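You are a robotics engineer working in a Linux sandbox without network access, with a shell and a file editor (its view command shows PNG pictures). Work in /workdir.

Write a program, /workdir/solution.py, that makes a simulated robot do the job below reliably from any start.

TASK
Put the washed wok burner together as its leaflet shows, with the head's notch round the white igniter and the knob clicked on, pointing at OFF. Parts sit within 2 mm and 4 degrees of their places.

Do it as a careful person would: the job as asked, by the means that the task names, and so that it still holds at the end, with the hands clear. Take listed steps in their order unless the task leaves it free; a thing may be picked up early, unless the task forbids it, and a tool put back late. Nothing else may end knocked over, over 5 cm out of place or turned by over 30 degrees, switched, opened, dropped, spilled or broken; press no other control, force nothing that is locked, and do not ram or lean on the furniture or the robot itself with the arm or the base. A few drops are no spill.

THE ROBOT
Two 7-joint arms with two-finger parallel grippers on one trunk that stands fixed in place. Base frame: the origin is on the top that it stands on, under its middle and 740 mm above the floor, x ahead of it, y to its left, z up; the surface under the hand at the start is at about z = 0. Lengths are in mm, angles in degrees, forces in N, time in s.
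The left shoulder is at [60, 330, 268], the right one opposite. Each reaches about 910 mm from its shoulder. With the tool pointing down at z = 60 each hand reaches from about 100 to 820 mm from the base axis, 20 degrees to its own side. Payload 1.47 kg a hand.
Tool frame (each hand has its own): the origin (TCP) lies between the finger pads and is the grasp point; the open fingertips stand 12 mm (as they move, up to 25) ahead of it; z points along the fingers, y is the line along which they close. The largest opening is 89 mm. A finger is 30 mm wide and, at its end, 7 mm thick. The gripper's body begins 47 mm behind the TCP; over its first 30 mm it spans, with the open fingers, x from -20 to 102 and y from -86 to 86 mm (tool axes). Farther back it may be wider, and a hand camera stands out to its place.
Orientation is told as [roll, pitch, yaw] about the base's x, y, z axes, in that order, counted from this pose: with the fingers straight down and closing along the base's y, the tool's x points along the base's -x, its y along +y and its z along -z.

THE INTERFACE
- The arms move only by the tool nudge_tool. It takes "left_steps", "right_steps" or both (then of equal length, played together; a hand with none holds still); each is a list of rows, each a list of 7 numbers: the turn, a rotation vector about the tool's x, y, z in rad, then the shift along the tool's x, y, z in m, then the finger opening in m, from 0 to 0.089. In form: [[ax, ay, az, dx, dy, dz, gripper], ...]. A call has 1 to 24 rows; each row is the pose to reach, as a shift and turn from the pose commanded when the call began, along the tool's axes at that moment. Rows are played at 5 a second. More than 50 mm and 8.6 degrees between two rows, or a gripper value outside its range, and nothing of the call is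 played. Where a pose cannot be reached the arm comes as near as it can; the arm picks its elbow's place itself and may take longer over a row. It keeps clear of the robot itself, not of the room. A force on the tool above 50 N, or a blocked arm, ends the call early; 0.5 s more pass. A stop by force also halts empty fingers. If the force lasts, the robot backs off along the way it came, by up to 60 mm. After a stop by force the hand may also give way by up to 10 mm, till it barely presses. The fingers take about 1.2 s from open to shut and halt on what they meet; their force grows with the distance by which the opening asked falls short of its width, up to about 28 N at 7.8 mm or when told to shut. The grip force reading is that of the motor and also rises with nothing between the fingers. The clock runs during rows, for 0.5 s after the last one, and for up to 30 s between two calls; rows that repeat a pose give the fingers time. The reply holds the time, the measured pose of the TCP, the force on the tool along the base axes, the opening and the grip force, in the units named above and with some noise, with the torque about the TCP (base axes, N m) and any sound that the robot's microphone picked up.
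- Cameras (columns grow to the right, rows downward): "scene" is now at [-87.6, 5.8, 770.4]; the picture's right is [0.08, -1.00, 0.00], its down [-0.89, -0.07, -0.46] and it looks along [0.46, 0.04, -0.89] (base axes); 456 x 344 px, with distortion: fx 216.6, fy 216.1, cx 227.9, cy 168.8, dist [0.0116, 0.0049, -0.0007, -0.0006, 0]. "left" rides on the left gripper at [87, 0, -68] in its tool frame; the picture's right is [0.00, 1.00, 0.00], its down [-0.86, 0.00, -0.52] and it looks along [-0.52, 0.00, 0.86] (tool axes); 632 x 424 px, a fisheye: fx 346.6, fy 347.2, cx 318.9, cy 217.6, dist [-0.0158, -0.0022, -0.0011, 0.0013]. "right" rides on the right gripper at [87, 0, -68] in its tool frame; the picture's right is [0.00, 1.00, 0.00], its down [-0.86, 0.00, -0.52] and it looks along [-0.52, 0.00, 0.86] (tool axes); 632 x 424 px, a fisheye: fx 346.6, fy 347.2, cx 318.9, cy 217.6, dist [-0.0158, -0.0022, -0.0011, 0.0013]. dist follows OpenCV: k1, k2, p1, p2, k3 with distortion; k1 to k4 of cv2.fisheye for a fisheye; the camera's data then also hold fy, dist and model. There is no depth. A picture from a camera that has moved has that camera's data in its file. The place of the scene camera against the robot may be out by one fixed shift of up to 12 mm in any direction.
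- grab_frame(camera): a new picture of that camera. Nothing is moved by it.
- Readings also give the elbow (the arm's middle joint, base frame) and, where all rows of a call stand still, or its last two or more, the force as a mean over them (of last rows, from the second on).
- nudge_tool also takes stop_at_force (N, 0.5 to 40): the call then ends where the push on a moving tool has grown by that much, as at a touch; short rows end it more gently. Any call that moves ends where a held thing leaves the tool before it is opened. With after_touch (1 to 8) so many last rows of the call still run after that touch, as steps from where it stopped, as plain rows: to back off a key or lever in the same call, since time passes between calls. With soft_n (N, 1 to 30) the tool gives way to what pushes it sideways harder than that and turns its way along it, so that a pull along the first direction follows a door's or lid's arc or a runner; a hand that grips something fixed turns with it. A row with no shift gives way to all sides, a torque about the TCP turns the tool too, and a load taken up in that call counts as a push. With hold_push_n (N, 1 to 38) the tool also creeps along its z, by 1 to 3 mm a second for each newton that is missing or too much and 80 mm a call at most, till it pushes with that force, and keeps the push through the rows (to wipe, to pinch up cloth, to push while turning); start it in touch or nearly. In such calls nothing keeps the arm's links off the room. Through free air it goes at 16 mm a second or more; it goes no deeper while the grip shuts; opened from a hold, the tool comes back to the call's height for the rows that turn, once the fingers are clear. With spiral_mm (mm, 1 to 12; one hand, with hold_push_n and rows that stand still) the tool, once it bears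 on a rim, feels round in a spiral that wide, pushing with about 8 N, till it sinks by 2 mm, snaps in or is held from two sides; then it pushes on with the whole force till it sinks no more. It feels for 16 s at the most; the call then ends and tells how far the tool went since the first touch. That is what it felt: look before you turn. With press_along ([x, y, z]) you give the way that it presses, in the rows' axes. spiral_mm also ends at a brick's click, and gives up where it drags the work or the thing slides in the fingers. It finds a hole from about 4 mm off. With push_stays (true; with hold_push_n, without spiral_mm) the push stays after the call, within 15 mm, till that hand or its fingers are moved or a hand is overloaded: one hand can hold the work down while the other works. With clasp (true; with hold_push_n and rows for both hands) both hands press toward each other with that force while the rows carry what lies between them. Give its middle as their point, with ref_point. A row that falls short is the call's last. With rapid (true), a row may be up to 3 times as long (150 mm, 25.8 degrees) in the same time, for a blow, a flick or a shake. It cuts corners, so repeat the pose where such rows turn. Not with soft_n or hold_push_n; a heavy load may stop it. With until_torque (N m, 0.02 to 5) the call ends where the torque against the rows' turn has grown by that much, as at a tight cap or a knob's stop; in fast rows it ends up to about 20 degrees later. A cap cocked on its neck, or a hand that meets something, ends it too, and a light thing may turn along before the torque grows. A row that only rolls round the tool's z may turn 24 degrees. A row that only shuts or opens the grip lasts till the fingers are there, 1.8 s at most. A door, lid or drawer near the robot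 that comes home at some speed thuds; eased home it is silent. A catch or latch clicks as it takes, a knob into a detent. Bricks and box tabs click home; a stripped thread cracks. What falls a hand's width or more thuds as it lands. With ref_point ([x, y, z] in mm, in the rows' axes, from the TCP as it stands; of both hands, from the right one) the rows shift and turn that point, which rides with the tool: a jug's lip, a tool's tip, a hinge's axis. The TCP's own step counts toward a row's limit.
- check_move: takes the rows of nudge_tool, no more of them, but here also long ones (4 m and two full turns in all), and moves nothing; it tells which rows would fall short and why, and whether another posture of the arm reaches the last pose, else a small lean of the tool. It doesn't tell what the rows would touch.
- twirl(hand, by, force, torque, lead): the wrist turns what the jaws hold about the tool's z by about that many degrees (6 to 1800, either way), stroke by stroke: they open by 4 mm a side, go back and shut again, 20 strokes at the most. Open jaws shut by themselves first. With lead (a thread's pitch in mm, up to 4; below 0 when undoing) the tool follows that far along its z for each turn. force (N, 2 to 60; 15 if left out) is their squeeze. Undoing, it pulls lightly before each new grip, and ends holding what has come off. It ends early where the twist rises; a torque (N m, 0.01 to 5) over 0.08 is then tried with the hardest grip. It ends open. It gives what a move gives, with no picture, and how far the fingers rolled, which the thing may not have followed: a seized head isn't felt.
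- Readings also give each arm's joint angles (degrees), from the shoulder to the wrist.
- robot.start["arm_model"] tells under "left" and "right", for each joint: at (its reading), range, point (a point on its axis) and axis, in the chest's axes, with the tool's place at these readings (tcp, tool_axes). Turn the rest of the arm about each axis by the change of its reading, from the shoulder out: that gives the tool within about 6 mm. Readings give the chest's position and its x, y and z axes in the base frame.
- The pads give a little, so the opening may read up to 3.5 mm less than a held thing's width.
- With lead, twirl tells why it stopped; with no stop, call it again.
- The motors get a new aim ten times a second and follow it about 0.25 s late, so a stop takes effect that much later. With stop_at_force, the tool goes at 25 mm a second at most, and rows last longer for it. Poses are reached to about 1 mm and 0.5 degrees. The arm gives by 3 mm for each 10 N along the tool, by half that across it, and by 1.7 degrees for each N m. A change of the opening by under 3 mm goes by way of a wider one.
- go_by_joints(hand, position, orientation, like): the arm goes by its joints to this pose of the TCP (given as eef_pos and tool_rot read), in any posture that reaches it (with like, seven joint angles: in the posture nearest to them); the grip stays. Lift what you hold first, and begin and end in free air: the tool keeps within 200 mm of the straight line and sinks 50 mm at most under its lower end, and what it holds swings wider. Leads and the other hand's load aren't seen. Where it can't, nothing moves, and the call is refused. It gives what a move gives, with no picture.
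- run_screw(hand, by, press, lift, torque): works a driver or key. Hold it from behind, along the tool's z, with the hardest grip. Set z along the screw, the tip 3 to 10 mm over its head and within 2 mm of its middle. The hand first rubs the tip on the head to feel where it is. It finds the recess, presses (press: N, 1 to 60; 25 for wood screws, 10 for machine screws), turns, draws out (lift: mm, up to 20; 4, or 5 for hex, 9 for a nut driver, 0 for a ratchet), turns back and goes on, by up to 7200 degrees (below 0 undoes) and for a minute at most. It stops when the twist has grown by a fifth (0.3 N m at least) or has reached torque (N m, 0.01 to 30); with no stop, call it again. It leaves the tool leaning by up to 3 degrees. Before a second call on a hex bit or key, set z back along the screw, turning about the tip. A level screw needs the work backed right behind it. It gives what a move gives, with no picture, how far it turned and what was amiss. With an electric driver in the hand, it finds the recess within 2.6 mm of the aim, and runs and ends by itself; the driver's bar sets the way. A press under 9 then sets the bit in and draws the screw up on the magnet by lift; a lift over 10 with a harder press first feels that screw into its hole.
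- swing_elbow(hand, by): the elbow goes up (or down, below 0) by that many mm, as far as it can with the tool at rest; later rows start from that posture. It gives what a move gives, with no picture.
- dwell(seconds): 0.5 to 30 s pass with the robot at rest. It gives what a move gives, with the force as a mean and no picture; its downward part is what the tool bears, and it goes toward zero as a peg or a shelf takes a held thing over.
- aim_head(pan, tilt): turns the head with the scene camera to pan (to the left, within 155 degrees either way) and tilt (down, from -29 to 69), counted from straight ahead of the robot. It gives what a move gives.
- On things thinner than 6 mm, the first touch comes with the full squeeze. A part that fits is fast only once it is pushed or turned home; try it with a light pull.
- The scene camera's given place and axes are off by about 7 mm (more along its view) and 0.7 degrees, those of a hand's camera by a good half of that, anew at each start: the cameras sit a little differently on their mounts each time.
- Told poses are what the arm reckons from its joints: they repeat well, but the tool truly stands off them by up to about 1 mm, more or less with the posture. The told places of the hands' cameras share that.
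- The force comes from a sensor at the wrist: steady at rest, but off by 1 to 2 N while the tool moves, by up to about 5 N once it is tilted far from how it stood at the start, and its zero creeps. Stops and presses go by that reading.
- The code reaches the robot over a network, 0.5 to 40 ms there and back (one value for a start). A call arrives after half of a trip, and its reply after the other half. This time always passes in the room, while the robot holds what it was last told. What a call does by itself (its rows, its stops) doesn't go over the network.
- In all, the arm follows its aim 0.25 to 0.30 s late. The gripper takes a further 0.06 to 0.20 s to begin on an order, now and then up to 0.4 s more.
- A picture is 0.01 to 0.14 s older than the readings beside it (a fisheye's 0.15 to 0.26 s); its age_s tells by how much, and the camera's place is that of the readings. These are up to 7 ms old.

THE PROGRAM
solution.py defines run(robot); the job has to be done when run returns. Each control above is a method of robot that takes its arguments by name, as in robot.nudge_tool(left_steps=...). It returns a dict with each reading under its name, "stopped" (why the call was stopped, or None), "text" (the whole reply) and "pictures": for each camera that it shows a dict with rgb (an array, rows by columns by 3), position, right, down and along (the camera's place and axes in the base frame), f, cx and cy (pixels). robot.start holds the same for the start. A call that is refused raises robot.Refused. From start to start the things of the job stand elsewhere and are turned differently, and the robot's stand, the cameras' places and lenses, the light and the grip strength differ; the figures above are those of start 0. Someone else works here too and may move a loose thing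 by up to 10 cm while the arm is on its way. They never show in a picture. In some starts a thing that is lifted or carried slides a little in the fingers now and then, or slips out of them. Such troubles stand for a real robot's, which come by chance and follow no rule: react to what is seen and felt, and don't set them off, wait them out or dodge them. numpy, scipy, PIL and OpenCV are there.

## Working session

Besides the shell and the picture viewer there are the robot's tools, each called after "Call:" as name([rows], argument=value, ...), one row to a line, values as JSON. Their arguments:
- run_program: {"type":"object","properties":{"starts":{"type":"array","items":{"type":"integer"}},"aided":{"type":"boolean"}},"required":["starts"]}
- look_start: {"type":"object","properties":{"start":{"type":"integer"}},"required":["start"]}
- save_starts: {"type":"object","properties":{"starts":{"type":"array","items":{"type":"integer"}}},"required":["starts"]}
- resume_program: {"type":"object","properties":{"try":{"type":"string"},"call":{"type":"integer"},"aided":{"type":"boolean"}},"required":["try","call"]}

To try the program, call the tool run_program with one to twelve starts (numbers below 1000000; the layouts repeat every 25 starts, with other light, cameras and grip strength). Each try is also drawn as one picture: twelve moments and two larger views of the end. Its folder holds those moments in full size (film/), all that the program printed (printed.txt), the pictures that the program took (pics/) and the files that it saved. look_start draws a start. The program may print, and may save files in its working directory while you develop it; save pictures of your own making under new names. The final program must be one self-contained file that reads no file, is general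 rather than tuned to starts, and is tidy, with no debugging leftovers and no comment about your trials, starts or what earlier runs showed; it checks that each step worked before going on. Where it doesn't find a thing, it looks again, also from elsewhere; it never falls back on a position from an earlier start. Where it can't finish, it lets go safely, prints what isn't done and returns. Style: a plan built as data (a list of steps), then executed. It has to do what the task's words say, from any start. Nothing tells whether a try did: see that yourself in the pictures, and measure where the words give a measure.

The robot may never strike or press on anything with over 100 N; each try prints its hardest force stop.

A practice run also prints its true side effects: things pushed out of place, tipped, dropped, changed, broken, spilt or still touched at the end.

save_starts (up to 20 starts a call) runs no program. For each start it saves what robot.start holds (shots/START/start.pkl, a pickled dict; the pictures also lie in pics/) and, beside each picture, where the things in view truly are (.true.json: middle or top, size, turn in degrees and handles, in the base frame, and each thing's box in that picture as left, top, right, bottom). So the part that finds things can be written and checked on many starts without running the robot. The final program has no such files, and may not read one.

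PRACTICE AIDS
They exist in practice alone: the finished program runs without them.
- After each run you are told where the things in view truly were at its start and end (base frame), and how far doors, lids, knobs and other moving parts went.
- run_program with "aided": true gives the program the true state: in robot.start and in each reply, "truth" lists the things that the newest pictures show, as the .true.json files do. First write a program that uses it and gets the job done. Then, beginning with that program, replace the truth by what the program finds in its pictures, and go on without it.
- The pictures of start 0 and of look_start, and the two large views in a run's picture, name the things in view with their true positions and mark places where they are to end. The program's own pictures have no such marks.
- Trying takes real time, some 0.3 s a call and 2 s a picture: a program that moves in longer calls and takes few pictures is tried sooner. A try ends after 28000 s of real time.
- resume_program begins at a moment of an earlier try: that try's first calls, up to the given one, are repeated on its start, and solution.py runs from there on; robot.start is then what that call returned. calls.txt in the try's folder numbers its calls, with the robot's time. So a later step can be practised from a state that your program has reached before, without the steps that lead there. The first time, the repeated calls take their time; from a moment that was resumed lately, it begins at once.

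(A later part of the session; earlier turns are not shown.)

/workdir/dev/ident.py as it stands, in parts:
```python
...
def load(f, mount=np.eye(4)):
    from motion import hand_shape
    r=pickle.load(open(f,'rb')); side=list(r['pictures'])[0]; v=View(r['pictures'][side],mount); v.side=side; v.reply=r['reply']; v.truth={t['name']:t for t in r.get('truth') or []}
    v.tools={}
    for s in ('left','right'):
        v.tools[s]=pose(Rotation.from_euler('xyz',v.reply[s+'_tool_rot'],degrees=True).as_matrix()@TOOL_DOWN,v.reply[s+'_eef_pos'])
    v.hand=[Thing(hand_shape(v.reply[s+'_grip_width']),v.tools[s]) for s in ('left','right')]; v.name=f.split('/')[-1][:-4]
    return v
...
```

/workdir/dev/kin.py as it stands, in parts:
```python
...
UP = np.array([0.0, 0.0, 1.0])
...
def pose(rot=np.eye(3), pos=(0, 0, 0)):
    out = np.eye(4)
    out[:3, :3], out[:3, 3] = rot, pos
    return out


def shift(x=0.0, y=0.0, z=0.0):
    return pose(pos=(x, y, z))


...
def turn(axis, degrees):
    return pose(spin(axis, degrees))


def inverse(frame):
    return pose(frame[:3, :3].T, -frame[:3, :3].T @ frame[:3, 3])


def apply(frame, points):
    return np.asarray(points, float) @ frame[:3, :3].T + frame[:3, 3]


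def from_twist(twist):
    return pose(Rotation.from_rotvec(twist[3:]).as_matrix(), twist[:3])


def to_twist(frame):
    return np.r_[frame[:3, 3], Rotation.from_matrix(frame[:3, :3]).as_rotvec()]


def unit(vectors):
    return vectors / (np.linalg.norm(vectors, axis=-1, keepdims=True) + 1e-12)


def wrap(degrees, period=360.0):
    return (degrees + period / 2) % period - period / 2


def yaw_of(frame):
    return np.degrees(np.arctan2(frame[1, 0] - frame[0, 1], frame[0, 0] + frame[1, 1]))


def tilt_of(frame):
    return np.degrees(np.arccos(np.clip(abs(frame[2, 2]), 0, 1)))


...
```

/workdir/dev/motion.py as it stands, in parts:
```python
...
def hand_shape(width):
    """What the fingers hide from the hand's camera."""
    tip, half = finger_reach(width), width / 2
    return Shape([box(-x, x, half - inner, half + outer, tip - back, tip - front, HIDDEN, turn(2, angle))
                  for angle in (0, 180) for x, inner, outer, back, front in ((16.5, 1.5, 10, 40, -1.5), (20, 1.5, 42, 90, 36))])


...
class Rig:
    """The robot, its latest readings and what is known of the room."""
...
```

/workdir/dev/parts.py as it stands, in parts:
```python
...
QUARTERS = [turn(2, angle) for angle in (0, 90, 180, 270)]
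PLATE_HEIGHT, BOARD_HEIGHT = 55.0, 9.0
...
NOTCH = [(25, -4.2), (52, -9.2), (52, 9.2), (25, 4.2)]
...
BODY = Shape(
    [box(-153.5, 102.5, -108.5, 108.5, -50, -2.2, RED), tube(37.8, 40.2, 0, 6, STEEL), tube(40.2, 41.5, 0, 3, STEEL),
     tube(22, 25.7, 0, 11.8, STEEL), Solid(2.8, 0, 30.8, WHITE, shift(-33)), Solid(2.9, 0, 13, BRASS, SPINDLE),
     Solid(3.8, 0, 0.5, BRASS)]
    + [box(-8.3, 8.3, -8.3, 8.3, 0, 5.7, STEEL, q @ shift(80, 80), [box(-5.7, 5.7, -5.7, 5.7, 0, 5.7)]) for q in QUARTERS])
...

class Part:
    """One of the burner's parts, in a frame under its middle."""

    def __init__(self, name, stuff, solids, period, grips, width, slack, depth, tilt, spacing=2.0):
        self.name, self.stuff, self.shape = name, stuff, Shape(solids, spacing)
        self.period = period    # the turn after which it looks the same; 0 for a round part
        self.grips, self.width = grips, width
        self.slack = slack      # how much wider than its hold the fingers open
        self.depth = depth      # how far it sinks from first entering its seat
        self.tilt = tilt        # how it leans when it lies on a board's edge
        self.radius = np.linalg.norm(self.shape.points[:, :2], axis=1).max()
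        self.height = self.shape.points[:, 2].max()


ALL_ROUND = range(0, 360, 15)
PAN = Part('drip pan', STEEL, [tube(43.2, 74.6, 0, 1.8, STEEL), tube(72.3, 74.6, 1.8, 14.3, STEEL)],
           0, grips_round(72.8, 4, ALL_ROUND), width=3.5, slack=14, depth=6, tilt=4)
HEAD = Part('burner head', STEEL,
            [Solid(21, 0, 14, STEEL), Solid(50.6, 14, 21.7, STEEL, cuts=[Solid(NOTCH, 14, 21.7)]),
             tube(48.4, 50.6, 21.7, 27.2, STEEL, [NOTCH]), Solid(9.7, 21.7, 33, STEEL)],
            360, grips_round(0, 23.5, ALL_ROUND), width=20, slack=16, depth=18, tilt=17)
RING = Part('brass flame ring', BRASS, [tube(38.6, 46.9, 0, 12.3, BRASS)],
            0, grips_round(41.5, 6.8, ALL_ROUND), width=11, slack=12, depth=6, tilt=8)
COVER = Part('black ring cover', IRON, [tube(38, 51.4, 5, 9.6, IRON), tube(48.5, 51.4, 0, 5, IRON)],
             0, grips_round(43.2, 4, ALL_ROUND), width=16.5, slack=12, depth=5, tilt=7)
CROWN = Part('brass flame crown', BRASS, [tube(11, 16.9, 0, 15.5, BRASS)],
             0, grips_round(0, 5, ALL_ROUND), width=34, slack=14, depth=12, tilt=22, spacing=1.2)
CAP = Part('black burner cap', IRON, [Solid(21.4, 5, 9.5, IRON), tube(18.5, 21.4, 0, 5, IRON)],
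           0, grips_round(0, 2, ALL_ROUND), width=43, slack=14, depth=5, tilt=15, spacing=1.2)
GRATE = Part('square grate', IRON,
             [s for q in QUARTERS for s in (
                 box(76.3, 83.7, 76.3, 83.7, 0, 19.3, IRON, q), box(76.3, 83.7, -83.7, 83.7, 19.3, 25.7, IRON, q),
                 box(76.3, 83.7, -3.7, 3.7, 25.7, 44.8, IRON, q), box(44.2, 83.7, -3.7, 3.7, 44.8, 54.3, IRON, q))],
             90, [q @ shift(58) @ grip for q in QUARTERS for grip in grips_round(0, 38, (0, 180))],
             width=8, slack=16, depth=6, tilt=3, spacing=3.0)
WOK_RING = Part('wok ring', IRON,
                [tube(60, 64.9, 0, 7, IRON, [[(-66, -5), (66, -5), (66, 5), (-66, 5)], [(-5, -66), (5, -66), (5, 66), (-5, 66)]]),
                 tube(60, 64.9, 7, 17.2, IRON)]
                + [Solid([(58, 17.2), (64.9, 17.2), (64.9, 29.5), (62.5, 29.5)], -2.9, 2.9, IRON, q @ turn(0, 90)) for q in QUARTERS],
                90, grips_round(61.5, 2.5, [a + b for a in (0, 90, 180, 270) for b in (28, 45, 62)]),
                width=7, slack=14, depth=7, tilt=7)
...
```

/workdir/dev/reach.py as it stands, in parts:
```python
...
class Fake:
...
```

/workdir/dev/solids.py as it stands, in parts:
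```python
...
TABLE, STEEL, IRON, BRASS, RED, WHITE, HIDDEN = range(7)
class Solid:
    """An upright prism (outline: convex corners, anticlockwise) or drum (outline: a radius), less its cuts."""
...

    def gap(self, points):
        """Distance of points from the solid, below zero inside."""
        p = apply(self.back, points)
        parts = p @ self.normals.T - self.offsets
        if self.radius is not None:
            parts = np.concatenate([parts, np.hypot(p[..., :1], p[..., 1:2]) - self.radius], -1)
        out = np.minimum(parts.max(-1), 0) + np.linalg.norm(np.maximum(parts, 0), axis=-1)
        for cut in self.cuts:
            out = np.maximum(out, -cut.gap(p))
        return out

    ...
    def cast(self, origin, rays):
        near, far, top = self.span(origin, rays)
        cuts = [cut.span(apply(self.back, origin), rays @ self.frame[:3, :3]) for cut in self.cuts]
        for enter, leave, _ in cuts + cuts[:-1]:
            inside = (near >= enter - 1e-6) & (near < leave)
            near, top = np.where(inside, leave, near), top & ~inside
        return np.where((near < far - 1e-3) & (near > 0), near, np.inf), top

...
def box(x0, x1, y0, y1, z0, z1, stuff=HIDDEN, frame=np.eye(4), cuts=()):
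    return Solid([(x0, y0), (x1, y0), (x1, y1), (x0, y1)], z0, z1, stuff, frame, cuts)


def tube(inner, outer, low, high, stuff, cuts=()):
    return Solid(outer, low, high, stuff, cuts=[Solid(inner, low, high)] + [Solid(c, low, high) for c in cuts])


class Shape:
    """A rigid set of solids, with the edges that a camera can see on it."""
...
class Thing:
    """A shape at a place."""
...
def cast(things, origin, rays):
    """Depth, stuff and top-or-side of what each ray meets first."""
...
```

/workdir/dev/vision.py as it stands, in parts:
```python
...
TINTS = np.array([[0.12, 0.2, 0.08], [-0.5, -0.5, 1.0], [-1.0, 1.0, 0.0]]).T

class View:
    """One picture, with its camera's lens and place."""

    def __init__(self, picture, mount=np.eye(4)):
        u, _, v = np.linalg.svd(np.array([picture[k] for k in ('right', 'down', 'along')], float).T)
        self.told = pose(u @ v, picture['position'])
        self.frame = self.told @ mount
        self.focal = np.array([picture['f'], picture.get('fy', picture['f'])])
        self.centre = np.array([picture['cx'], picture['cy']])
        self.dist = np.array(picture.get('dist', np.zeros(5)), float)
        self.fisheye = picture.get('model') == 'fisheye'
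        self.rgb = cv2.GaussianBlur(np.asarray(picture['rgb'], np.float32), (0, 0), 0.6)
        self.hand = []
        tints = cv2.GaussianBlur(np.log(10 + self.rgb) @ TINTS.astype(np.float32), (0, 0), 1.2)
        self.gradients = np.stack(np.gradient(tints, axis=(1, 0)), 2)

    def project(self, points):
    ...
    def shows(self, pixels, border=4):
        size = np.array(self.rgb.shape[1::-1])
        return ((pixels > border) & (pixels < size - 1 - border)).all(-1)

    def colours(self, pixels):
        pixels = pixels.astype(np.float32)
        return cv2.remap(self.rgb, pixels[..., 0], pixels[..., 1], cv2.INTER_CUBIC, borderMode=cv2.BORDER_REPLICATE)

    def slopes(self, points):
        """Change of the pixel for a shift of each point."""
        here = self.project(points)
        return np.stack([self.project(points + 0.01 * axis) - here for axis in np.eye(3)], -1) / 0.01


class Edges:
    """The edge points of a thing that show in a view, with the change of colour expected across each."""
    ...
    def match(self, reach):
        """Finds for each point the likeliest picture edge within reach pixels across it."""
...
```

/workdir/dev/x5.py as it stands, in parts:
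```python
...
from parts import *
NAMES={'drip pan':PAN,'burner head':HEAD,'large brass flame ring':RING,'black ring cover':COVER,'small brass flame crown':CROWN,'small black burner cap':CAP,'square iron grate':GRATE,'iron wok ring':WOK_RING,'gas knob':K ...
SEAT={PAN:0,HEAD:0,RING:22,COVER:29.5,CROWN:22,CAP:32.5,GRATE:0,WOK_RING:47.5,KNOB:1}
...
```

View /workdir/pics/m.png

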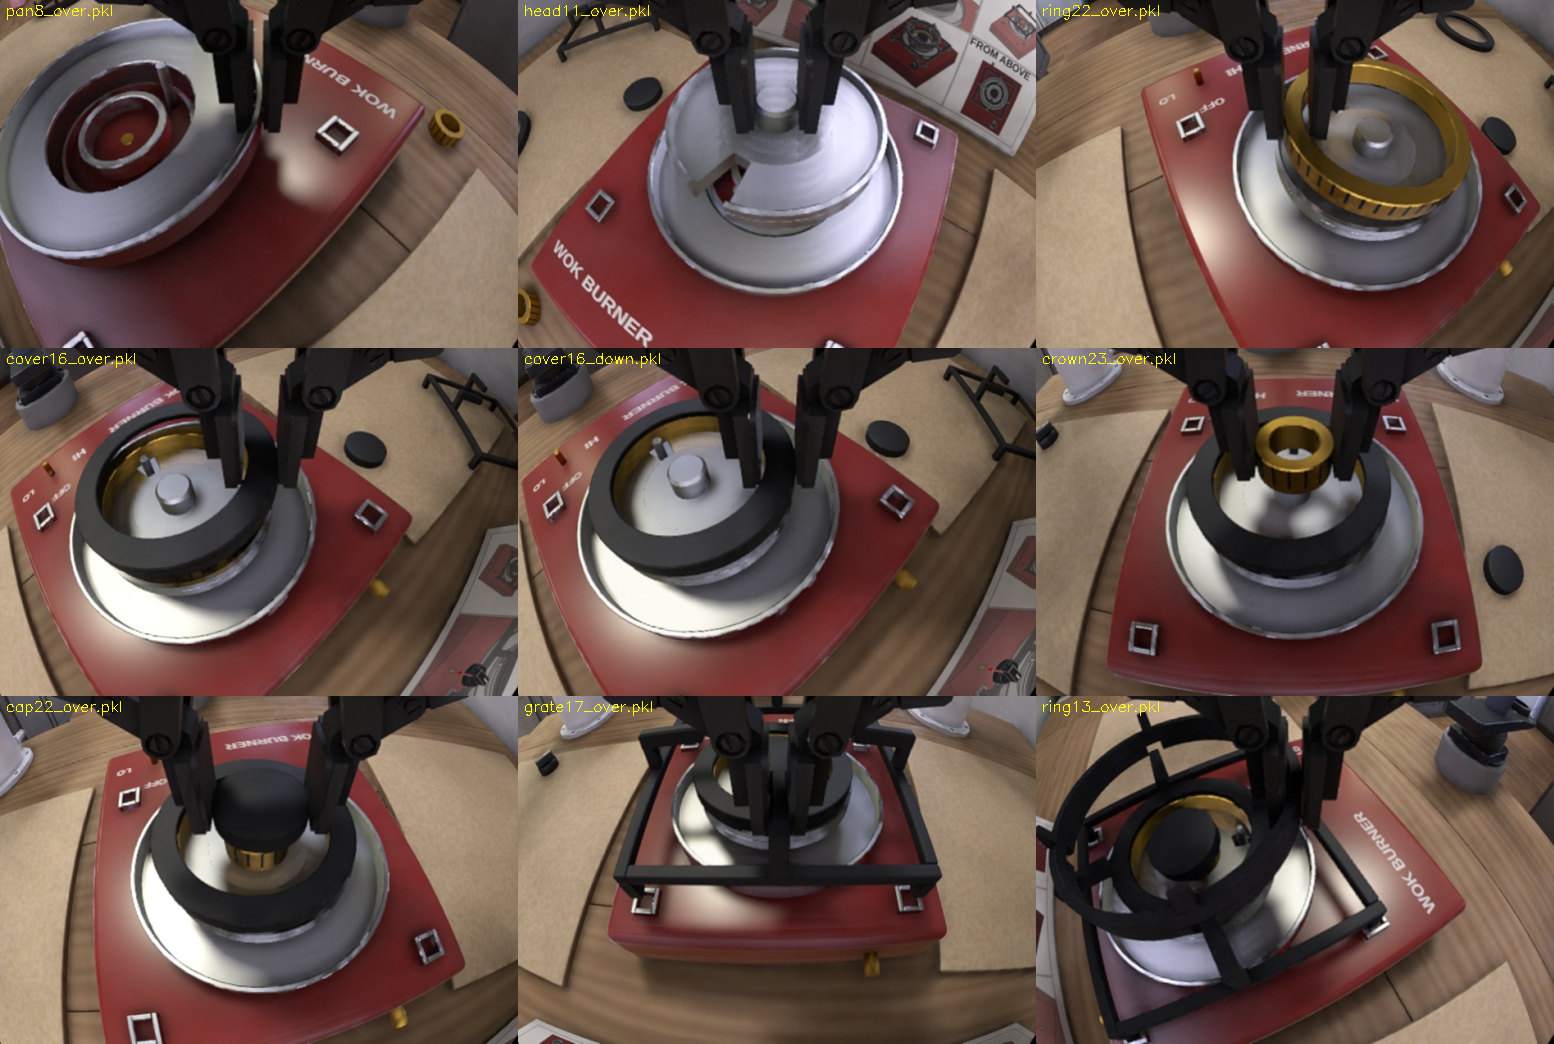

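View /workdir/pics/m2.png

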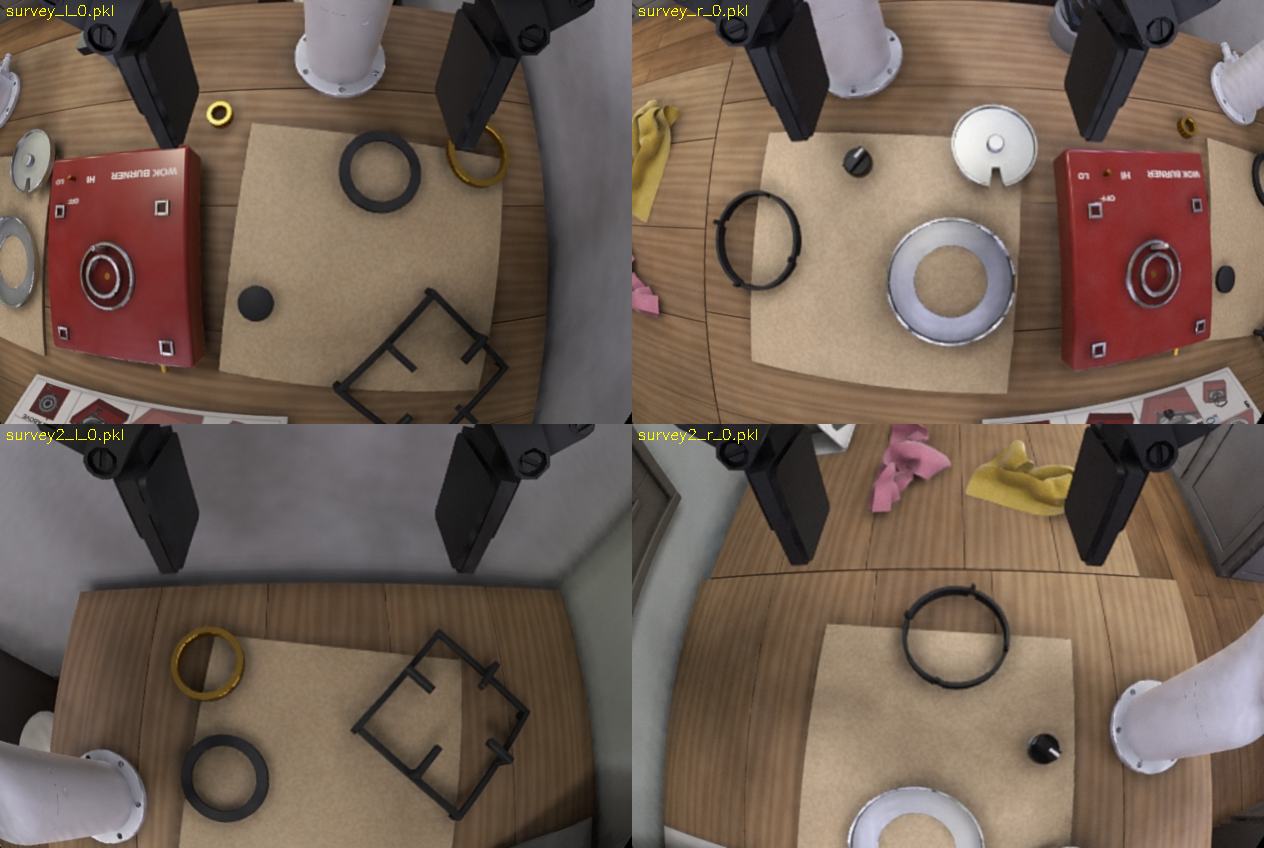

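```bash
cd /workdir && cat > dev/col.py <<'E'
from reach import *
import glob
from ident import load
def tint(c):
    l=np.log(10+c); return np.stack([l.mean(-1),l[...,2]-(l[...,0]+l[...,1])/2,l[...,1]-l[...,0]],-1)
def sample(v,T):
    out={}
    for n,t in T.items():
        c=np.array(t['centre'],float); a=np.radians(np.arange(0,360,15)); ring=np.c_[np.cos(a),np.sin(a),a*0]
        if 'size' not in t: continue
        z=t['foot_top_z'][0]
        P={'drip pan':c*(1,1,0)+ring*58+UP*(z+2),'burner head':c*(1,1,0)+ring*25+UP*(z+22),'large brass flame ring':c+ring*42+UP*4,'black ring cover':c+ring*45+UP*3,'small black burner cap':c+ring*8+UP*5,'wok burner body':c*(1,1,0)+ring*70+UP*55,'grate board':c+ring*100+UP*4,'burner board':c+ring*130+UP*4}.get(n)
        if P is None or t['tilt']>9: continue
        px=v.project(P); ok=v.shows(px)&(cast(v.hand,v.frame[:3,3],unit(P-v.frame[:3,3]))[0]>1e4 if v.hand else True)
        if ok.sum()>14: out[n]=np.median(tint(v.colours(px[ok][None])[0]),0)
    return out
res={}
for i in range(20):
    f=Fake(i); T={t['name']:t for t in f.start['truth']}; rig=Rig(f)
    for c in ('left','right','scene'):
        v=View(f.start['pictures'][c]); v.hand=[Thing(hand_shape(89),h.tool) for h in rig.hands.values()]
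        for n,x in sample(v,T).items(): res.setdefault((n,c=='scene'),[]).append(x)
for f in glob.glob('runs/00[459]*/*.pkl'):
    if any(k in f for k in ('over','down','placed','seat','under','lifted','gripped')): continue
    try: v=load(f)
    except Exception as e: continue
    for n,x in sample(v,v.truth).items(): res.setdefault((n,'near'),[]).append(x)
np.set_printoptions(precision=2)
for k in sorted(res,key=str):
    a=np.array(res[k]); print(k,len(a),'\n   ',*[np.percentile(a[:,j],[0,10,50,90,100]) for j in range(3)])
E
python3 dev/col.py
```

```text
('black ring cover', 'near') 24 
    [3.57 3.77 3.93 4.44 4.71] [-0.47 -0.24 -0.05  0.06  0.08] [-0.8  -0.43 -0.1  -0.01 -0.  ]
('black ring cover', False) 8 
    [3.73 3.85 4.15 4.37 4.37] [-0.21 -0.2  -0.04  0.03  0.04] [-0.16 -0.15 -0.07 -0.03 -0.02]
('black ring cover', True) 20 
    [3.72 3.89 4.23 5.12 5.29] [-0.27 -0.27 -0.17  0.02  0.16] [-0.21 -0.18 -0.13 -0.03  0.05]
('burner board', 'near') 17 
    [4.65 4.68 4.86 5.   5.07] [-0.32 -0.31 -0.29 -0.22 -0.16] [-0.54 -0.18 -0.17 -0.12 -0.12]
('burner board', False) 21 
    [4.7  4.75 4.88 5.04 5.09] [-0.33 -0.3  -0.24 -0.2  -0.12] [-0.2  -0.19 -0.15 -0.12 -0.07]
('burner board', True) 20 
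    [4.66 4.72 4.84 4.97 5.02] [-0.33 -0.29 -0.24 -0.19 -0.12] [-0.2  -0.18 -0.14 -0.11 -0.06]
('burner head', 'near') 16 
    [4.66 4.7  4.88 5.13 5.43] [-0.06 -0.05 -0.01  0.    0.01] [-0.07 -0.06 -0.05 -0.02 -0.  ]
('burner head', False) 6 
    [4.87 4.88 5.   5.13 5.19] [-0.06 -0.06 -0.02  0.07  0.08] [-0.07 -0.07 -0.02  0.02  0.02]
('burner head', True) 16 
    [4.86 5.02 5.11 5.35 5.36] [-0.03  0.    0.07  0.13  0.16] [-0.05 -0.04 -0.    0.02  0.07]
('drip pan', 'near') 22 
    [4.53 4.62 4.82 5.02 5.16] [-0.37 -0.07 -0.    0.06  0.11] [-0.66 -0.09 -0.05 -0.   -0.  ]
('drip pan', False) 38 
    [4.56 4.76 4.96 5.36 5.42] [-0.03 -0.01  0.07  0.14  0.18] [-0.09 -0.06 -0.02  0.03  0.07]
('drip pan', True) 20 
    [4.75 4.77 5.1  5.42 5.5 ] [-0.08  0.    0.05  0.14  0.19] [-0.09 -0.07 -0.02  0.01  0.04]
('grate board', 'near') 21 
    [4.39 4.62 4.8  4.93 4.99] [-0.44 -0.33 -0.32 -0.26 -0.24] [-0.82 -0.52 -0.19 -0.14 -0.13]
('grate board', False) 19 
    [4.67 4.73 4.8  4.94 5.01] [-0.33 -0.31 -0.28 -0.18 -0.16] [-0.23 -0.22 -0.17 -0.12 -0.08]
('grate board', True) 19 
    [4.58 4.61 4.72 4.91 4.93] [-0.34 -0.32 -0.25 -0.19 -0.14] [-0.22 -0.2  -0.15 -0.11 -0.08]
('large brass flame ring', 'near') 19 
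    [3.99 4.05 4.38 4.81 5.13] [-1.18 -1.13 -0.72 -0.25 -0.07] [-0.58 -0.39 -0.29 -0.19 -0.11]
('large brass flame ring', False) 7 
    [3.97 4.03 4.21 4.41 4.42] [-1.01 -0.96 -0.8  -0.38 -0.23] [-0.33 -0.32 -0.29 -0.19 -0.1 ]
('large brass flame ring', True) 17 
    [4.34 4.48 4.96 5.24 5.34] [-0.51 -0.38 -0.02  0.08  0.16] [-0.25 -0.21 -0.07 -0.02  0.05]
('small black burner cap', 'near') 26 
    [3.45 3.63 3.89 4.18 4.57] [-0.59 -0.25 -0.01  0.08  0.09] [-0.92 -0.52 -0.07 -0.01 -0.01]
('small black burner cap', False) 34 
    [3.52 3.7  3.86 3.95 4.07] [-0.14 -0.04  0.05  0.1   0.17] [-0.12 -0.09 -0.04  0.01  0.05]
('small black burner cap', True) 20 
    [3.56 3.59 3.8  4.1  4.31] [-0.23 -0.22 -0.06  0.07  0.12] [-0.18 -0.16 -0.1  -0.02  0.03]
('wok burner body', 'near') 29 
    [4.2  4.27 4.42 4.63 4.8 ] [-0.51 -0.5  -0.41 -0.29 -0.25] [-0.92 -0.91 -0.78 -0.59 -0.51]
('wok burner body', False) 33 
    [4.   4.12 4.29 4.43 4.55] [-0.55 -0.53 -0.45 -0.33 -0.28] [-0.99 -0.97 -0.9  -0.78 -0.72]
('wok burner body', True) 20 
    [4.21 4.27 4.51 4.72 4.8 ] [-0.35 -0.3  -0.2  -0.09 -0.03] [-0.86 -0.82 -0.6  -0.44 -0.4 ]
```

```bash
cd /workdir && python3 - <<'E'
s=open('dev/vision.py').read()
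s=s.replace("""        self.hand = []
        tints = cv2.GaussianBlur(np.log(10 + self.rgb) @ TINTS.astype(np.float32), (0, 0), 1.2)
        self.gradients = np.stack(np.gradient(tints, axis=(1, 0)), 2)
""","""        self.hand = []
        self.tints = np.log(10 + self.rgb) @ TINTS.astype(np.float32)
        self.gradients = np.stack(np.gradient(cv2.GaussianBlur(self.tints, (0, 0), 1.2), axis=(1, 0)), 2)
""")
s=s.replace("""    def slopes(self, points):""","""    def likeness(self, stuff):
        \"\"\"How much each pixel looks like a stuff, from 0 to 1.\"\"\"
        bright, blue, green = np.moveaxis(self.tints * (2.5, 1, 1), -1, 0)
        if stuff == RED:
            return ramp(green, -0.35, -0.6)
        if stuff == BRASS:
            return ramp(blue - green, -0.2, -0.5)
        if stuff == TABLE:
            return ramp(blue, -0.12, -0.25) * ramp(green, -0.5, -0.4)
        grey = ramp(blue + 0.5 * green, -0.45, -0.05)
        return grey * (ramp(bright, 4.75, 4.25) if stuff == IRON else ramp(bright, 4.1, 4.5))

    def from_above(self, stuff, xs, ys, height, scenery):
        \"\"\"Maps of a level plane: how much it looks like a stuff, and where it is in sight.\"\"\"
        points = np.stack(np.broadcast_arrays(xs[:, None], ys, height), -1)
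        pixels = self.project(points).astype(np.float32)
        sample = points[1::3, 1::3] - self.frame[:3, 3]
        depth = cast(scenery + self.hand, self.frame[:3, 3], unit(sample).reshape(-1, 3))[0].reshape(sample.shape[:2])
        free = np.float32(depth > np.linalg.norm(sample, axis=-1))
        seen = cv2.resize(free, pixels.shape[1::-1], interpolation=cv2.INTER_NEAREST) * self.shows(pixels, 1)
        return cv2.remap(self.likeness(stuff), pixels, None, cv2.INTER_LINEAR) * seen, seen

    def slopes(self, points):""")
s=s.replace("""class View:""","""def ramp(values, none, full):
    return np.clip((values - none) / (full - none), 0, 1).astype(np.float32)


class View:""")
s+='''
    def tally(self):
        """The weight of the points that the picture bears out, and of all points."""
        weight = np.where(self.outline, 1, 0.3)
        return np.array([weight @ ((self.strength > 0.08) * np.exp(-(self.misses() / 1.2) ** 2)), weight.sum()])


def doubt(mm, degrees):
    """How far a pose may be out: shifts along its three axes, then turns about them."""
    return np.r_[np.broadcast_to(mm, 3), np.radians(np.broadcast_to(degrees, 3))]


COARSE, FINE = (9, 7, 5, 4, 3, 2, 1.5, 1.5), (4, 3, 2, 1.5, 1.5)
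STEADY = doubt(0.3, 0.08)


def fit(views, groups, scenery=(), reaches=FINE, shake=STEADY, mount=doubt(1e-3, 1e-3)):
    """Moves things till their edges lie on those of the pictures.

    Each group is a list of things that move as one, with its doubt. Each camera may be out by its own shake, and
    all of them by one error of the mount. Gives that error, and for each thing the share of it borne out in each view.
    """
    sigma = np.concatenate([d for _, d in groups] + [shake] * len(views) + [mount])
    state = np.zeros((len(sigma) // 6, 6))
    everything = [thing for things, _ in groups for thing in things]
    firsts = {thing: thing.frame for thing in everything}
    cameras = [view.frame for view in views]
    for count, reach in enumerate(reaches):
        if count % 3 == 0:
            found = [(g, v, Edges(view, thing, everything + list(scenery)))
                     for g, (things, _) in enumerate(groups) for thing in things for v, view in enumerate(views)]
            found = [entry for entry in found if len(entry[2].local)]
        normal, right = np.diag(sigma ** -2.0), -state.ravel() / sigma ** 2
        for g, v, edges in found:
            edges.match(reach)
            misses = edges.misses()
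            weight = edges.strength * np.where(edges.outline, 1, 0.1 if reach > 3 else 0.5)
            weight = weight / (1 + (misses / (0.35 * reach)) ** 2) ** 2 / (0.5 * reach) ** 2
            rows = np.zeros((len(misses),) + state.shape)
            rows[:, g] = edges.rows(groups[g][0][0].frame)
            rows[:, len(groups) + v] = rows[:, -1] = -edges.rows(edges.view.frame)
            rows = rows.reshape(len(misses), -1)
            normal, right = normal + rows.T @ (rows * weight[:, None]), right + rows.T @ (weight * misses)
        state += np.linalg.solve(normal, right).reshape(state.shape)
        for (things, _), twist in zip(groups, state):
            motion = firsts[things[0]] @ from_twist(twist) @ inverse(firsts[things[0]])
            for thing in things:
                thing.frame = motion @ firsts[thing]
        for view, camera, twist in zip(views, cameras, state[len(groups):]):
            view.frame = camera @ from_twist(state[-1] + twist)
    shares = {thing: np.zeros(len(views)) for thing in everything}
    for _, v, edges in found:
        borne, total = edges.tally()
        shares[edges.thing][v] = borne / (total + 10)
    for view, camera in zip(views, cameras):
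        view.frame = camera
    return from_twist(state[-1]), shares
'''
open('dev/vision.py','w').write(s)
E
cat > dev/finding.py <<'E'
from parts import *
# ---------------------------------------------------------------- finding things

CELL = 2.0


def spot(view, part, base, scenery, near=None, radius=200.0):
    """The likeliest places of a part in a picture, if it lies on this height: a list of likeness and frame."""
    centre, size = ((370, 0), (350, 850)) if near is None else (near[:2], (radius + part.radius,) * 2)
    xs, ys = (np.arange(c - s, c + s, CELL) for c, s in zip(centre, size))
    looks, seen = view.from_above(part.stuff, xs, ys, base + part.level, scenery)
    rows, columns = (np.flatnonzero(seen.any(axis)) for axis in (1, 0))
    if not len(rows):
        return []
    window = slice(max(rows[0] - 40, 0), rows[-1] + 40), slice(max(columns[0] - 40, 0), columns[-1] + 40)
    xs, ys, looks, seen = xs[window[0]], ys[window[1]], looks[window], seen[window]
    scores = []
    for stencils in part.stencils.values():
        sums = [[cv2.filter2D(layer, -1, stencil, borderType=cv2.BORDER_CONSTANT) for layer in (looks, seen)]
                for stencil in stencils]
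        (inside, shown), (outside, round_it) = sums
        scores.append((inside / (shown + 0.01) - outside / (round_it + 0.01)) * ramp(np.minimum(shown, round_it), 0.2, 0.8))
    best, yaws = np.max(scores, 0), np.array(list(part.stencils))[np.argmax(scores, 0)]
    peaks = np.argwhere((best == ndimage.maximum_filter(best, 15)) & (best > 0.15))
    found = [(best[i, j], shift(xs[i], ys[j], base) @ turn(2, yaws[i, j])) for i, j in peaks]
    return sorted(found, key=lambda entry: -entry[0])[:3]


def slide(view, thing, scenery, reach=6.0):
    """Shifts a thing on the level to where its edges agree best with a picture, and tells how well."""
    edges = Edges(view, thing, scenery + [thing])
    if len(edges.local) < 20:
        return 0.0
    steps = np.arange(-reach, reach + 0.1, 1.2)
    shifts = np.stack(np.meshgrid(steps, steps, 0), -1).reshape(-1, 3)
    support = edges.support(shifts)
    thing.frame = shift(*shifts[support.argmax()]) @ thing.frame
    return support.max()


def best_turn(views, part, thing, scenery):
    """Turns a nearly round part about its axis to where its marks show in the pictures."""
    def agreement(angle):
        turned = Thing(part.marks, thing.frame @ turn(2, angle))
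        found = [Edges(view, turned, scenery + [Thing(part.shape, turned.frame)]) for view in views]
        return sum(edges.support(np.zeros((1, 3)))[0] * len(edges.local) for edges in found if len(edges.local))
    thing.frame = thing.frame @ turn(2, max(np.arange(0, part.period, part.turn_step), key=agreement))


def examine(views, part, rough, scenery, bases=(0.0, BOARD_HEIGHT), tilts=None):
    """The full pose of a part that was spotted in the first view, and the least share of it borne out."""
    eye, middle = views[0].frame[:3, 3], apply(rough, UP * part.level)
    lies = [shift(z=base) for base in bases]
    lies += [turn(2, way) @ shift(z=bases[0] + part.foot * np.sin(np.radians(tilt))) @ turn(0, tilt) @ turn(2, -way)
             for tilt in tilts or part.tilts for way in range(0, 360, 45)]
    guesses = []
    for lie in lies:
        lie = lie @ pose(rough[:3, :3])
        lifted = apply(lie, UP * part.level)
        on_ray = middle + (eye - middle) * (lifted[2] - middle[2]) / (eye[2] - middle[2])
        thing = Thing(part.shape, shift(*(on_ray - lifted)) @ lie)
        guesses.append((slide(views[0], thing, scenery), thing))
    loose = doubt((6, 6, 5), (5, 5, 6 if part.period else 0.01))
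    results = []
    for _, thing in sorted(guesses, key=lambda entry: -entry[0])[:3]:
        results.append((fit(views, [([thing], loose)], scenery, COARSE[2:])[1][thing].min(), thing))
    share, thing = max(results, key=lambda entry: entry[0])
    if part.marks:
        best_turn(views, part, thing, scenery)
        share = fit(views, [([thing], loose)], scenery)[1][thing].min()
    return thing, share
E
python3 - <<'E'
s=open('/workdir/dev/parts.py').read()
a=s.index('class Part:')
s=s[:a]+'''class Part:
    """One of the burner's parts, in a frame under its middle."""

    def __init__(self, name, stuff, solids, level, period=0, yaws=(0,), marks=None, tilts=(), spacing=2.0):
        self.name, self.stuff, self.shape = name, stuff, Shape(solids, spacing)
        self.level = level      # the height of its widest section
        self.period = period    # the turn after which it looks the same; 0 for a round part
        self.tilts = tilts      # how it may lean when it lies across a board's edge
        reaches, heights = np.linalg.norm(self.shape.points[:, :2], axis=1), self.shape.points[:, 2]
        self.radius, self.height, self.foot = reaches.max(), heights.max(), reaches[heights < heights.min() + 1].max()
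        steps = np.arange(-self.radius // CELL - 7, self.radius // CELL + 8) * CELL
        steps = steps - steps.mean()
        section = np.stack(np.broadcast_arrays(steps[:, None], steps, level), -1)
        self.stencils = {}      # for each yaw, where the section lies and where its surroundings do
        for yaw in yaws:
            gap = self.shape.gap(apply(turn(2, -yaw), section))
            self.stencils[yaw] = [np.float32(zone / zone.sum()) for zone in (gap < 0.8, (gap > 5) & (gap < 13))]
        self.marks = None       # the edges that show how a nearly round part is turned
        if marks:
            self.marks, self.turn_step = Shape(solids, 1.0), marks
            self.marks.keep(abs((unit(self.marks.points * (1, 1, 0))[:, 1::-1] * (-1, 1) * self.marks.directions[:, :2]).sum(1)) < 0.9)


CELL = 2.0
PAN = Part('drip pan', STEEL, [tube(43.2, 74.6, 0, 1.8, STEEL), tube(72.3, 74.6, 1.8, 14.3, STEEL)], 1.7, tilts=(4,))
HEAD = Part('burner head', STEEL,
            [Solid(20.6, 0, 14, STEEL), Solid(50.6, 14, 21.7, STEEL, cuts=[Solid(NOTCH, 14, 21.7)]),
             tube(48.4, 50.6, 21.7, 27.2, STEEL, [NOTCH]), Solid(9.7, 21.7, 33, STEEL)],
            21, 360, marks=3, tilts=(17,))
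RING = Part('brass flame ring', BRASS, [tube(38.6, 46.9, 0, 12.3, BRASS)], 7, tilts=(9,))
COVER = Part('black ring cover', IRON, [tube(38, 51.4, 5, 9.6, IRON), tube(48.5, 51.4, 0, 5, IRON)], 7, tilts=(7,))
CROWN = Part('brass flame crown', BRASS, [tube(11, 16.9, 0, 15.5, BRASS)], 9, tilts=(20, 29), spacing=1.2)
CAP = Part('black burner cap', IRON, [Solid(21.4, 5, 9.5, IRON), tube(18.5, 21.4, 0, 5, IRON)], 7, tilts=(16,), spacing=1.2)
GRATE = Part('square grate', IRON,
             [s for q in QUARTERS for s in (
                 box(76.3, 83.7, 76.3, 83.7, 0, 19.3, IRON, q), box(76.3, 83.7, -83.7, 83.7, 19.3, 25.7, IRON, q),
                 box(76.3, 83.7, -3.7, 3.7, 25.7, 44.8, IRON, q), box(44.2, 83.7, -3.7, 3.7, 44.8, 54.3, IRON, q))],
             22, 90, range(0, 90, 4), tilts=(3,), spacing=3.0)
WOK_RING = Part('wok ring', IRON,
                [tube(60, 64.9, 0, 7, IRON, [[(-66, -5), (66, -5), (66, 5), (-66, 5)], [(-5, -66), (5, -66), (5, 66), (-5, 66)]]),
                 tube(60, 64.9, 7, 17.2, IRON)]
                + [Solid([(58, 17.2), (64.9, 17.2), (64.9, 29.5), (62.5, 29.5)], -2.9, 2.9, IRON, q @ turn(0, 90)) for q in QUARTERS],
                10, 90, marks=1.5, tilts=(7,))
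KNOB = Part('gas knob', IRON,
            [Solid(17.8, 0, 13, IRON), box(-15.5, 15.2, -5.4, 5.4, 13, 27.5, IRON), box(2, 15.2, -1.65, 1.65, 27.5, 27.9, WHITE)],
            10, 360, marks=5, tilts=(18,), spacing=1.2)
'''
open('/workdir/dev/parts.py','w').write(s)
s=open('/workdir/dev/solids.py').read()
s=s.replace("""    def gap(self, points):
        return np.min([solid""","""    def keep(self, chosen):
        self.points, self.directions = self.points[chosen], self.directions[chosen]

    def gap(self, points):
        return np.min([solid""")
open('/workdir/dev/solids.py','w').write(s)
s=open('/workdir/dev/finding.py').read().replace("CELL = 2.0\n\n\n","\n")
open('/workdir/dev/finding.py','w').write(s)
E
cat > dev/t_cal.py <<'E'
from finding import *
from ident import load,draw,sheet
from scipy.optimize import least_squares
import glob,time,pickle,sys
np.set_printoptions(precision=2,suppress=True,linewidth=170)
D=np.array([1,1,1,57.3,57.3,57.3])
def calibrate(views,rough):
    seen=[]
    for view in views:
        body=Thing(BODY,rough); s=slide(view,body,[],16)
        sh=fit([view],[([body],doubt(8,2))],(),COARSE)[1][body][0]; seen.append(body.frame); print('  ',view.name,'%.2f %.2f'%(s,sh),body.frame[:3,3])
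    def misses(x):
        return np.concatenate([to_twist(inverse(rough@from_twist(x[6:]))@v.told@from_twist(x[:6])@inverse(v.frame)@f)*(1,1,1,150,150,150) for v,f in zip(views,seen)]+[x[:6]/doubt(8,1)])
    x=least_squares(misses,np.zeros(12),loss='soft_l1').x
    mount=from_twist(x[:6]); body=Thing(BODY,rough@from_twist(x[6:])); print('  ls',x[:6]*D)
    for v in views: v.frame=v.told@mount
    m,sh=fit(views,[([body],doubt(5,(0.1,0.1,3)))],(),FINE,mount=doubt(3,0.5))
    return mount@m,body,sh[body]
if __name__=='__main__':
  for run in sys.argv[1:]:
    M={}
    for side in 'lr':
        views=[load(f) for f in sorted(glob.glob(f'runs/{run}/body_{side}_*.pkl'))]
        b=views[0].truth['wok burner body']; rough=shift(*b['centre'][:2],55)@turn(2,b['yaw']+90)@shift(18.4)
        t=time.time(); m,body,sh=calibrate(views,rough); print(run,side,to_twist(m)*D,to_twist(inverse(rough)@body.frame)*D,sh,'%.1fs'%(time.time()-t)); M[side]=m; M['body'+side]=body.frame
    pickle.dump(M,open(f'runs/{run}/cal.pk','wb'))
E
python3 dev/t_cal.py 009_start6 006_start6 005_start17
```

```text
   body_l_0 0.71 0.81 [359.21  41.12  51.58]
   body_l_1 0.58 0.79 [362.93  42.67  51.76]
   body_l_2 0.66 0.72 [361.98  46.26  51.7 ]
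   body_l_3 0.54 0.75 [358.94  44.68  51.77]
  ls [ 1.59  1.07 -0.52 -0.13  0.18  0.08]
009_start6 l [ 1.72  1.25 -0.96 -0.14  0.12  0.24] [-1.58 -0.88 -1.77 -0.04  0.02 -0.04] [0.81 0.79 0.72 0.75] 1.4s
   body_r_0 0.77 0.80 [361.92  42.77  53.06]
   body_r_1 0.69 0.77 [361.31  45.78  54.02]
   body_r_2 0.70 0.73 [358.99  45.03  53.21]
   body_r_3 0.62 0.74 [359.53  42.34  54.04]
  ls [ 0.77 -0.77 -1.47  0.09  0.07 -0.  ]
009_start6 r [ 0.79 -0.67 -1.74  0.08  0.06  0.03] [-1.93 -0.57 -0.22 -0.02  0.05 -0.09] [0.8  0.77 0.73 0.74] 1.5s
   body_l_0 0.69 0.80 [359.28  41.4   51.55]
   body_l_1 0.58 0.79 [362.79  42.92  51.86]
   body_l_2 0.64 0.72 [362.39  46.2   51.79]
   body_l_3 0.53 0.75 [358.8   44.8   51.63]
   body_l_4 0.47 0.72 [362.49  45.03  51.92]
  ls [ 1.51  1.38 -1.12 -0.13  0.18  0.08]
006_start6 l [ 1.55  1.57 -1.45 -0.13  0.15  0.13] [-1.5  -0.79 -1.1  -0.06  0.02  0.09] [0.8  0.79 0.72 0.75 0.72] 1.5s
   body_r_0 0.77 0.80 [361.69  42.93  53.25]
   body_r_1 0.70 0.77 [361.15  45.66  53.74]
   body_r_2 0.70 0.75 [359.15  44.98  53.3 ]
   body_r_3 0.63 0.75 [359.68  42.11  53.9 ]
   body_r_4 0.65 0.72 [359.83  46.1   54.99]
  ls [ 0.67 -0.45 -2.06  0.08  0.08 -0.05]
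006_start6 r [ 0.6  -0.3  -2.36  0.08  0.1  -0.06] [-1.85 -0.64  0.56 -0.02  0.03  0.03] [0.8  0.77 0.75 0.75 0.71] 1.5s
   body_l_0 0.53 0.77 [318.85  28.63  48.63]
   body_l_1 0.41 0.78 [319.53  34.01  49.23]
   body_l_2 0.50 0.73 [315.5   33.35  48.77]
   body_l_3 0.36 0.77 [314.9   27.61  49.37]
   body_l_4 0.38 0.75 [315.26  35.61  51.34]
   body_l_5 0.31 0.71 [312.18  29.19  51.06]
  ls [ 3.46 -0.91 -5.85 -0.25 -0.37  0.18]
005_start17 l [ 3.99 -0.74 -6.16 -0.26 -0.56  0.43] [-0.18  0.56 -0.47 -0.03 -0.16 -0.57] [0.77 0.78 0.74 0.77 0.74 0.7 ] 1.9s
   body_r_0 0.72 0.78 [321.62  30.78  54.8 ]
   body_r_1 0.68 0.78 [318.15  35.34  55.66]
   body_r_2 0.74 0.73 [313.84  32.15  54.23]
   body_r_3 0.58 0.73 [316.78  27.5   55.72]
   body_r_4 0.56 0.77 [315.89  33.65  57.42]
   body_r_5 0.49 0.73 [314.76  29.25  56.9 ]
   body_r_6 0.29 0.57 [319.78  28.17  57.29]
  ls [ 0.58 -3.82 -1.67 -0.07  0.02 -0.03]
005_start17 r [ 0.58 -4.14 -1.36 -0.12  0.02  0.01] [ 0.25  1.28 -0.16  0.07 -0.14 -0.49] [0.79 0.78 0.73 0.74 0.77 0.73 0.64] 2.2s
```

```bash
cd /workdir && cat > dev/t_find.py <<'E'
from finding import *
from ident import load
import glob,time,pickle,sys
np.set_printoptions(precision=1,suppress=True,linewidth=170)
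NAMES={'drip pan':PAN,'burner head':HEAD,'large brass flame ring':RING,'black ring cover':COVER,'small brass flame crown':CROWN,'small black burner cap':CAP,'square iron grate':GRATE,'iron wok ring':WOK_RING,'gas knob':KNOB}
BASES=[Thing(Shape([Solid(65,0,12),Solid(48,0,270)]),shift(60,y)) for y in (-330,330)]+[Thing(Shape([Solid(55,0,60),Solid(30,0,700)]),shift(10,0))]
def report(part,thing,t):
    c=apply(thing.frame,UP*t['size'][2]/2)-t['centre']
    y=wrap(yaw_of(thing.frame)-t['yaw']-{HEAD:-90,KNOB:90}.get(part,0),part.period) if part.period else 0
    return '%s yaw %.1f tilt %.1f/%d'%(c,y,tilt_of(thing.frame),t['tilt'])
if __name__=='__main__':
  run=sys.argv[1]; M=pickle.load(open(f'runs/{run}/cal.pk','rb'))
  for f in sorted(sum([glob.glob(f'runs/{run}/{p}.pkl') for p in sys.argv[2:]],[])):
    v=load(f); v.frame=v.told@M[v.side[0]]; scen=BASES+[Thing(BODY,M['bodyl'])]; print(v.name)
    for n,p in NAMES.items():
        if 'survey' not in f and not any(w in v.name for w in n.split()[-1:]+[n.split()[1]]): continue
        t0=time.time(); c=spot(v,p,5,scen); t1=time.time(); t=v.truth.get(n); out=[]
        for s,fr in c[:2]:
            d=np.hypot(*(fr[:2,3]-t['centre'][:2])) if t else 999
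            if s<0.3 and d>15: out.append('%.2f@%d'%(s,d)); continue
            th,sh=examine([v],p,fr,scen); out.append('%.2f@%d sh=%.2f %s'%(s,d,sh,report(p,th,t) if d<15 else ''))
        print('   %-17s %.1f %.1f'%(p.name,t1-t0,time.time()-t1),' | '.join(out))
E
python3 dev/t_find.py 009_start6 'survey*' '*hover*'
```

```text
cap22_hover0
   black burner cap  0.3 0.4 0.96@1 sh=0.87 [-0.3 -0.6 -2.8] yaw 0.0 tilt 0.5/0 | 0.46@223 sh=0.34 
cover16_hover0
   black ring cover  0.3 0.3 0.89@3 sh=0.74 [-1.4 -0.5 -1.6] yaw 0.0 tilt 0.1/0 | 0.20@225
crown23_hover0
   brass flame crown 0.5 0.3 0.91@2 sh=0.74 [-0.6 -0.5 -0.9] yaw 0.0 tilt 0.8/0
grate17_hover0
   square grate      0.7 0.6 0.57@2 sh=0.87 [-1.  -0.7 -1.8] yaw -0.4 tilt 3.3/3 | 0.26@51
head11_hover0
   burner head       0.2 2.1 0.69@6 sh=0.73 [-0.5  0.5  1. ] yaw -0.7 tilt 0.2/0 | 0.37@180 sh=0.21 
pan8_hover0
   drip pan          0.2 0.8 0.42@206 sh=0.26  | 0.23@8 sh=0.66 [-1.  -0.3 -0.6] yaw 0.0 tilt 0.1/0
ring13_hover0
   brass flame ring  0.2 0.0 
   black ring cover  0.2 0.0 0.25@518 | 0.20@470
   wok ring          0.2 1.0 0.56@4 sh=0.89 [-1.5 -0.2  0.2] yaw -0.1 tilt 0.2/0
ring22_hover0
   brass flame ring  0.2 0.2 0.94@3 sh=0.82 [-0.5 -1.6 -2.6] yaw 0.0 tilt 0.7/0 | 0.17@82
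   black ring cover  0.4 0.3 0.84@3 sh=0.82 [-1.3 -1.  -1.8] yaw 0.0 tilt 0.1/0 | 0.22@223
   wok ring          0.3 2.5 0.36@833 sh=0.22  | 0.31@842 sh=0.22 
survey2_l_0
   drip pan          0.2 0.0 0.25@913 | 0.25@904
   burner head       0.2 0.0 0.29@939 | 0.26@823
   brass flame ring  0.2 0.2 0.94@1 sh=0.89 [-1.8  0.4 -6.1] yaw 0.0 tilt 2.1/0
   black ring cover  0.3 0.3 0.84@1 sh=0.86 [-1.2 -0.3 -4.3] yaw 0.0 tilt 5.5/0 | 0.23@298
   brass flame crown 0.2 0.0 0.26@366 | 0.25@338
   black burner cap  0.2 0.4 0.44@242 sh=0.26  | 0.43@518 sh=0.13 
   square grate      0.6 1.2 0.63@1 sh=0.88 [-0.8 -0.8 -2.6] yaw -0.3 tilt 3.2/3 | 0.31@65 sh=0.28 
   wok ring          0.4 0.0 0.28@855 | 0.17@900
   gas knob          0.2 1.3 0.52@784 sh=0.28  | 0.48@1066 sh=0.14 
survey2_r_0
   drip pan          0.3 0.2 0.27@578 | 0.22@3 sh=0.92 [-1.2 -0.7 -0.2] yaw 0.0 tilt 2.7/0
   burner head       0.2 0.0 0.23@197 | 0.23@216
   brass flame ring  0.2 0.0 0.24@1325 | 0.20@1331
   black ring cover  0.2 0.0 0.17@859
   brass flame crown 0.2 0.5 0.41@967 sh=0.50  | 0.36@885 sh=0.32 
   black burner cap  0.2 0.2 0.59@564 sh=0.36  | 0.24@741
   square grate      0.8 0.0 
   wok ring          0.5 1.6 0.82@0 sh=0.89 [-1.8 -0.2 -1.3] yaw -0.2 tilt 0.8/0
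   gas knob          0.4 0.6 0.79@3 sh=0.51 [-8.6  0.1 -9.9] yaw -28.3 tilt 19.3/0 | 0.28@226
survey_l_0
   drip pan          0.3 0.8 0.50@164 sh=0.20  | 0.48@164 sh=0.19 
   burner head       0.2 1.1 0.75@7 sh=0.71 [-1.1  1.1 -1.3] yaw -3.9 tilt 1.6/0 | 0.26@363
   brass flame ring  0.2 0.2 0.59@3 sh=0.87 [-2.1  3.6 -9.1] yaw 0.0 tilt 1.3/0
   black ring cover  0.2 0.3 0.87@1 sh=0.85 [-0.8 -0.  -3.9] yaw 0.0 tilt 5.3/0 | 0.25@265
   brass flame crown 0.3 0.5 0.87@2 sh=0.53 [0.8 0.6 2.5] yaw 0.0 tilt 16.1/0 | 0.31@323 sh=0.33 
   black burner cap  0.4 0.4 0.89@2 sh=0.90 [ 0.   0.  -0.3] yaw 0.0 tilt 14.3/0 | 0.38@287 sh=0.32 
   square grate      0.8 0.5 0.58@1 sh=0.85 [-0.5 -0.4 -3. ] yaw -0.3 tilt 3.1/3 | 0.25@33
   wok ring          0.2 0.0 0.27@854 | 0.26@829
   gas knob          0.3 1.3 0.98@566 sh=0.34  | 0.41@852 sh=0.22 
survey_r_0
   drip pan          0.3 0.9 0.43@170 sh=0.12  | 0.41@3 sh=0.86 [-0.9  0.5  2.6] yaw 0.0 tilt 2.0/0
   burner head       0.3 2.2 0.65@5 sh=0.78 [ 1.5 -0.2  7.1] yaw 0.1 tilt 0.3/0 | 0.36@459 sh=0.55 
   brass flame ring  0.5 0.0 0.16@1209 | 0.15@1151
   black ring cover  0.3 0.1 0.23@1 sh=0.82 [-3.7 14.2 -9.4] yaw 0.0 tilt 0.5/0 | 0.19@859
   brass flame crown 0.2 0.5 0.81@2 sh=0.83 [-1.8  3.3 -1.7] yaw 0.0 tilt 1.0/0 | 0.48@836 sh=0.55 
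   black burner cap  0.2 0.4 0.91@3 sh=0.87 [ 1.1  9.5 -9.4] yaw 0.0 tilt 0.6/0 | 0.53@565 sh=0.48 
   square grate      1.3 0.0 
   wok ring          0.2 1.1 0.83@0 sh=0.89 [-1.4 -0.3 -2.2] yaw -0.1 tilt 0.7/0
   gas knob          0.2 1.3 0.90@566 sh=0.42  | 0.72@1 sh=0.59 [-4.7  0.3 -4.5] yaw -3.8 tilt 14.0/0
```

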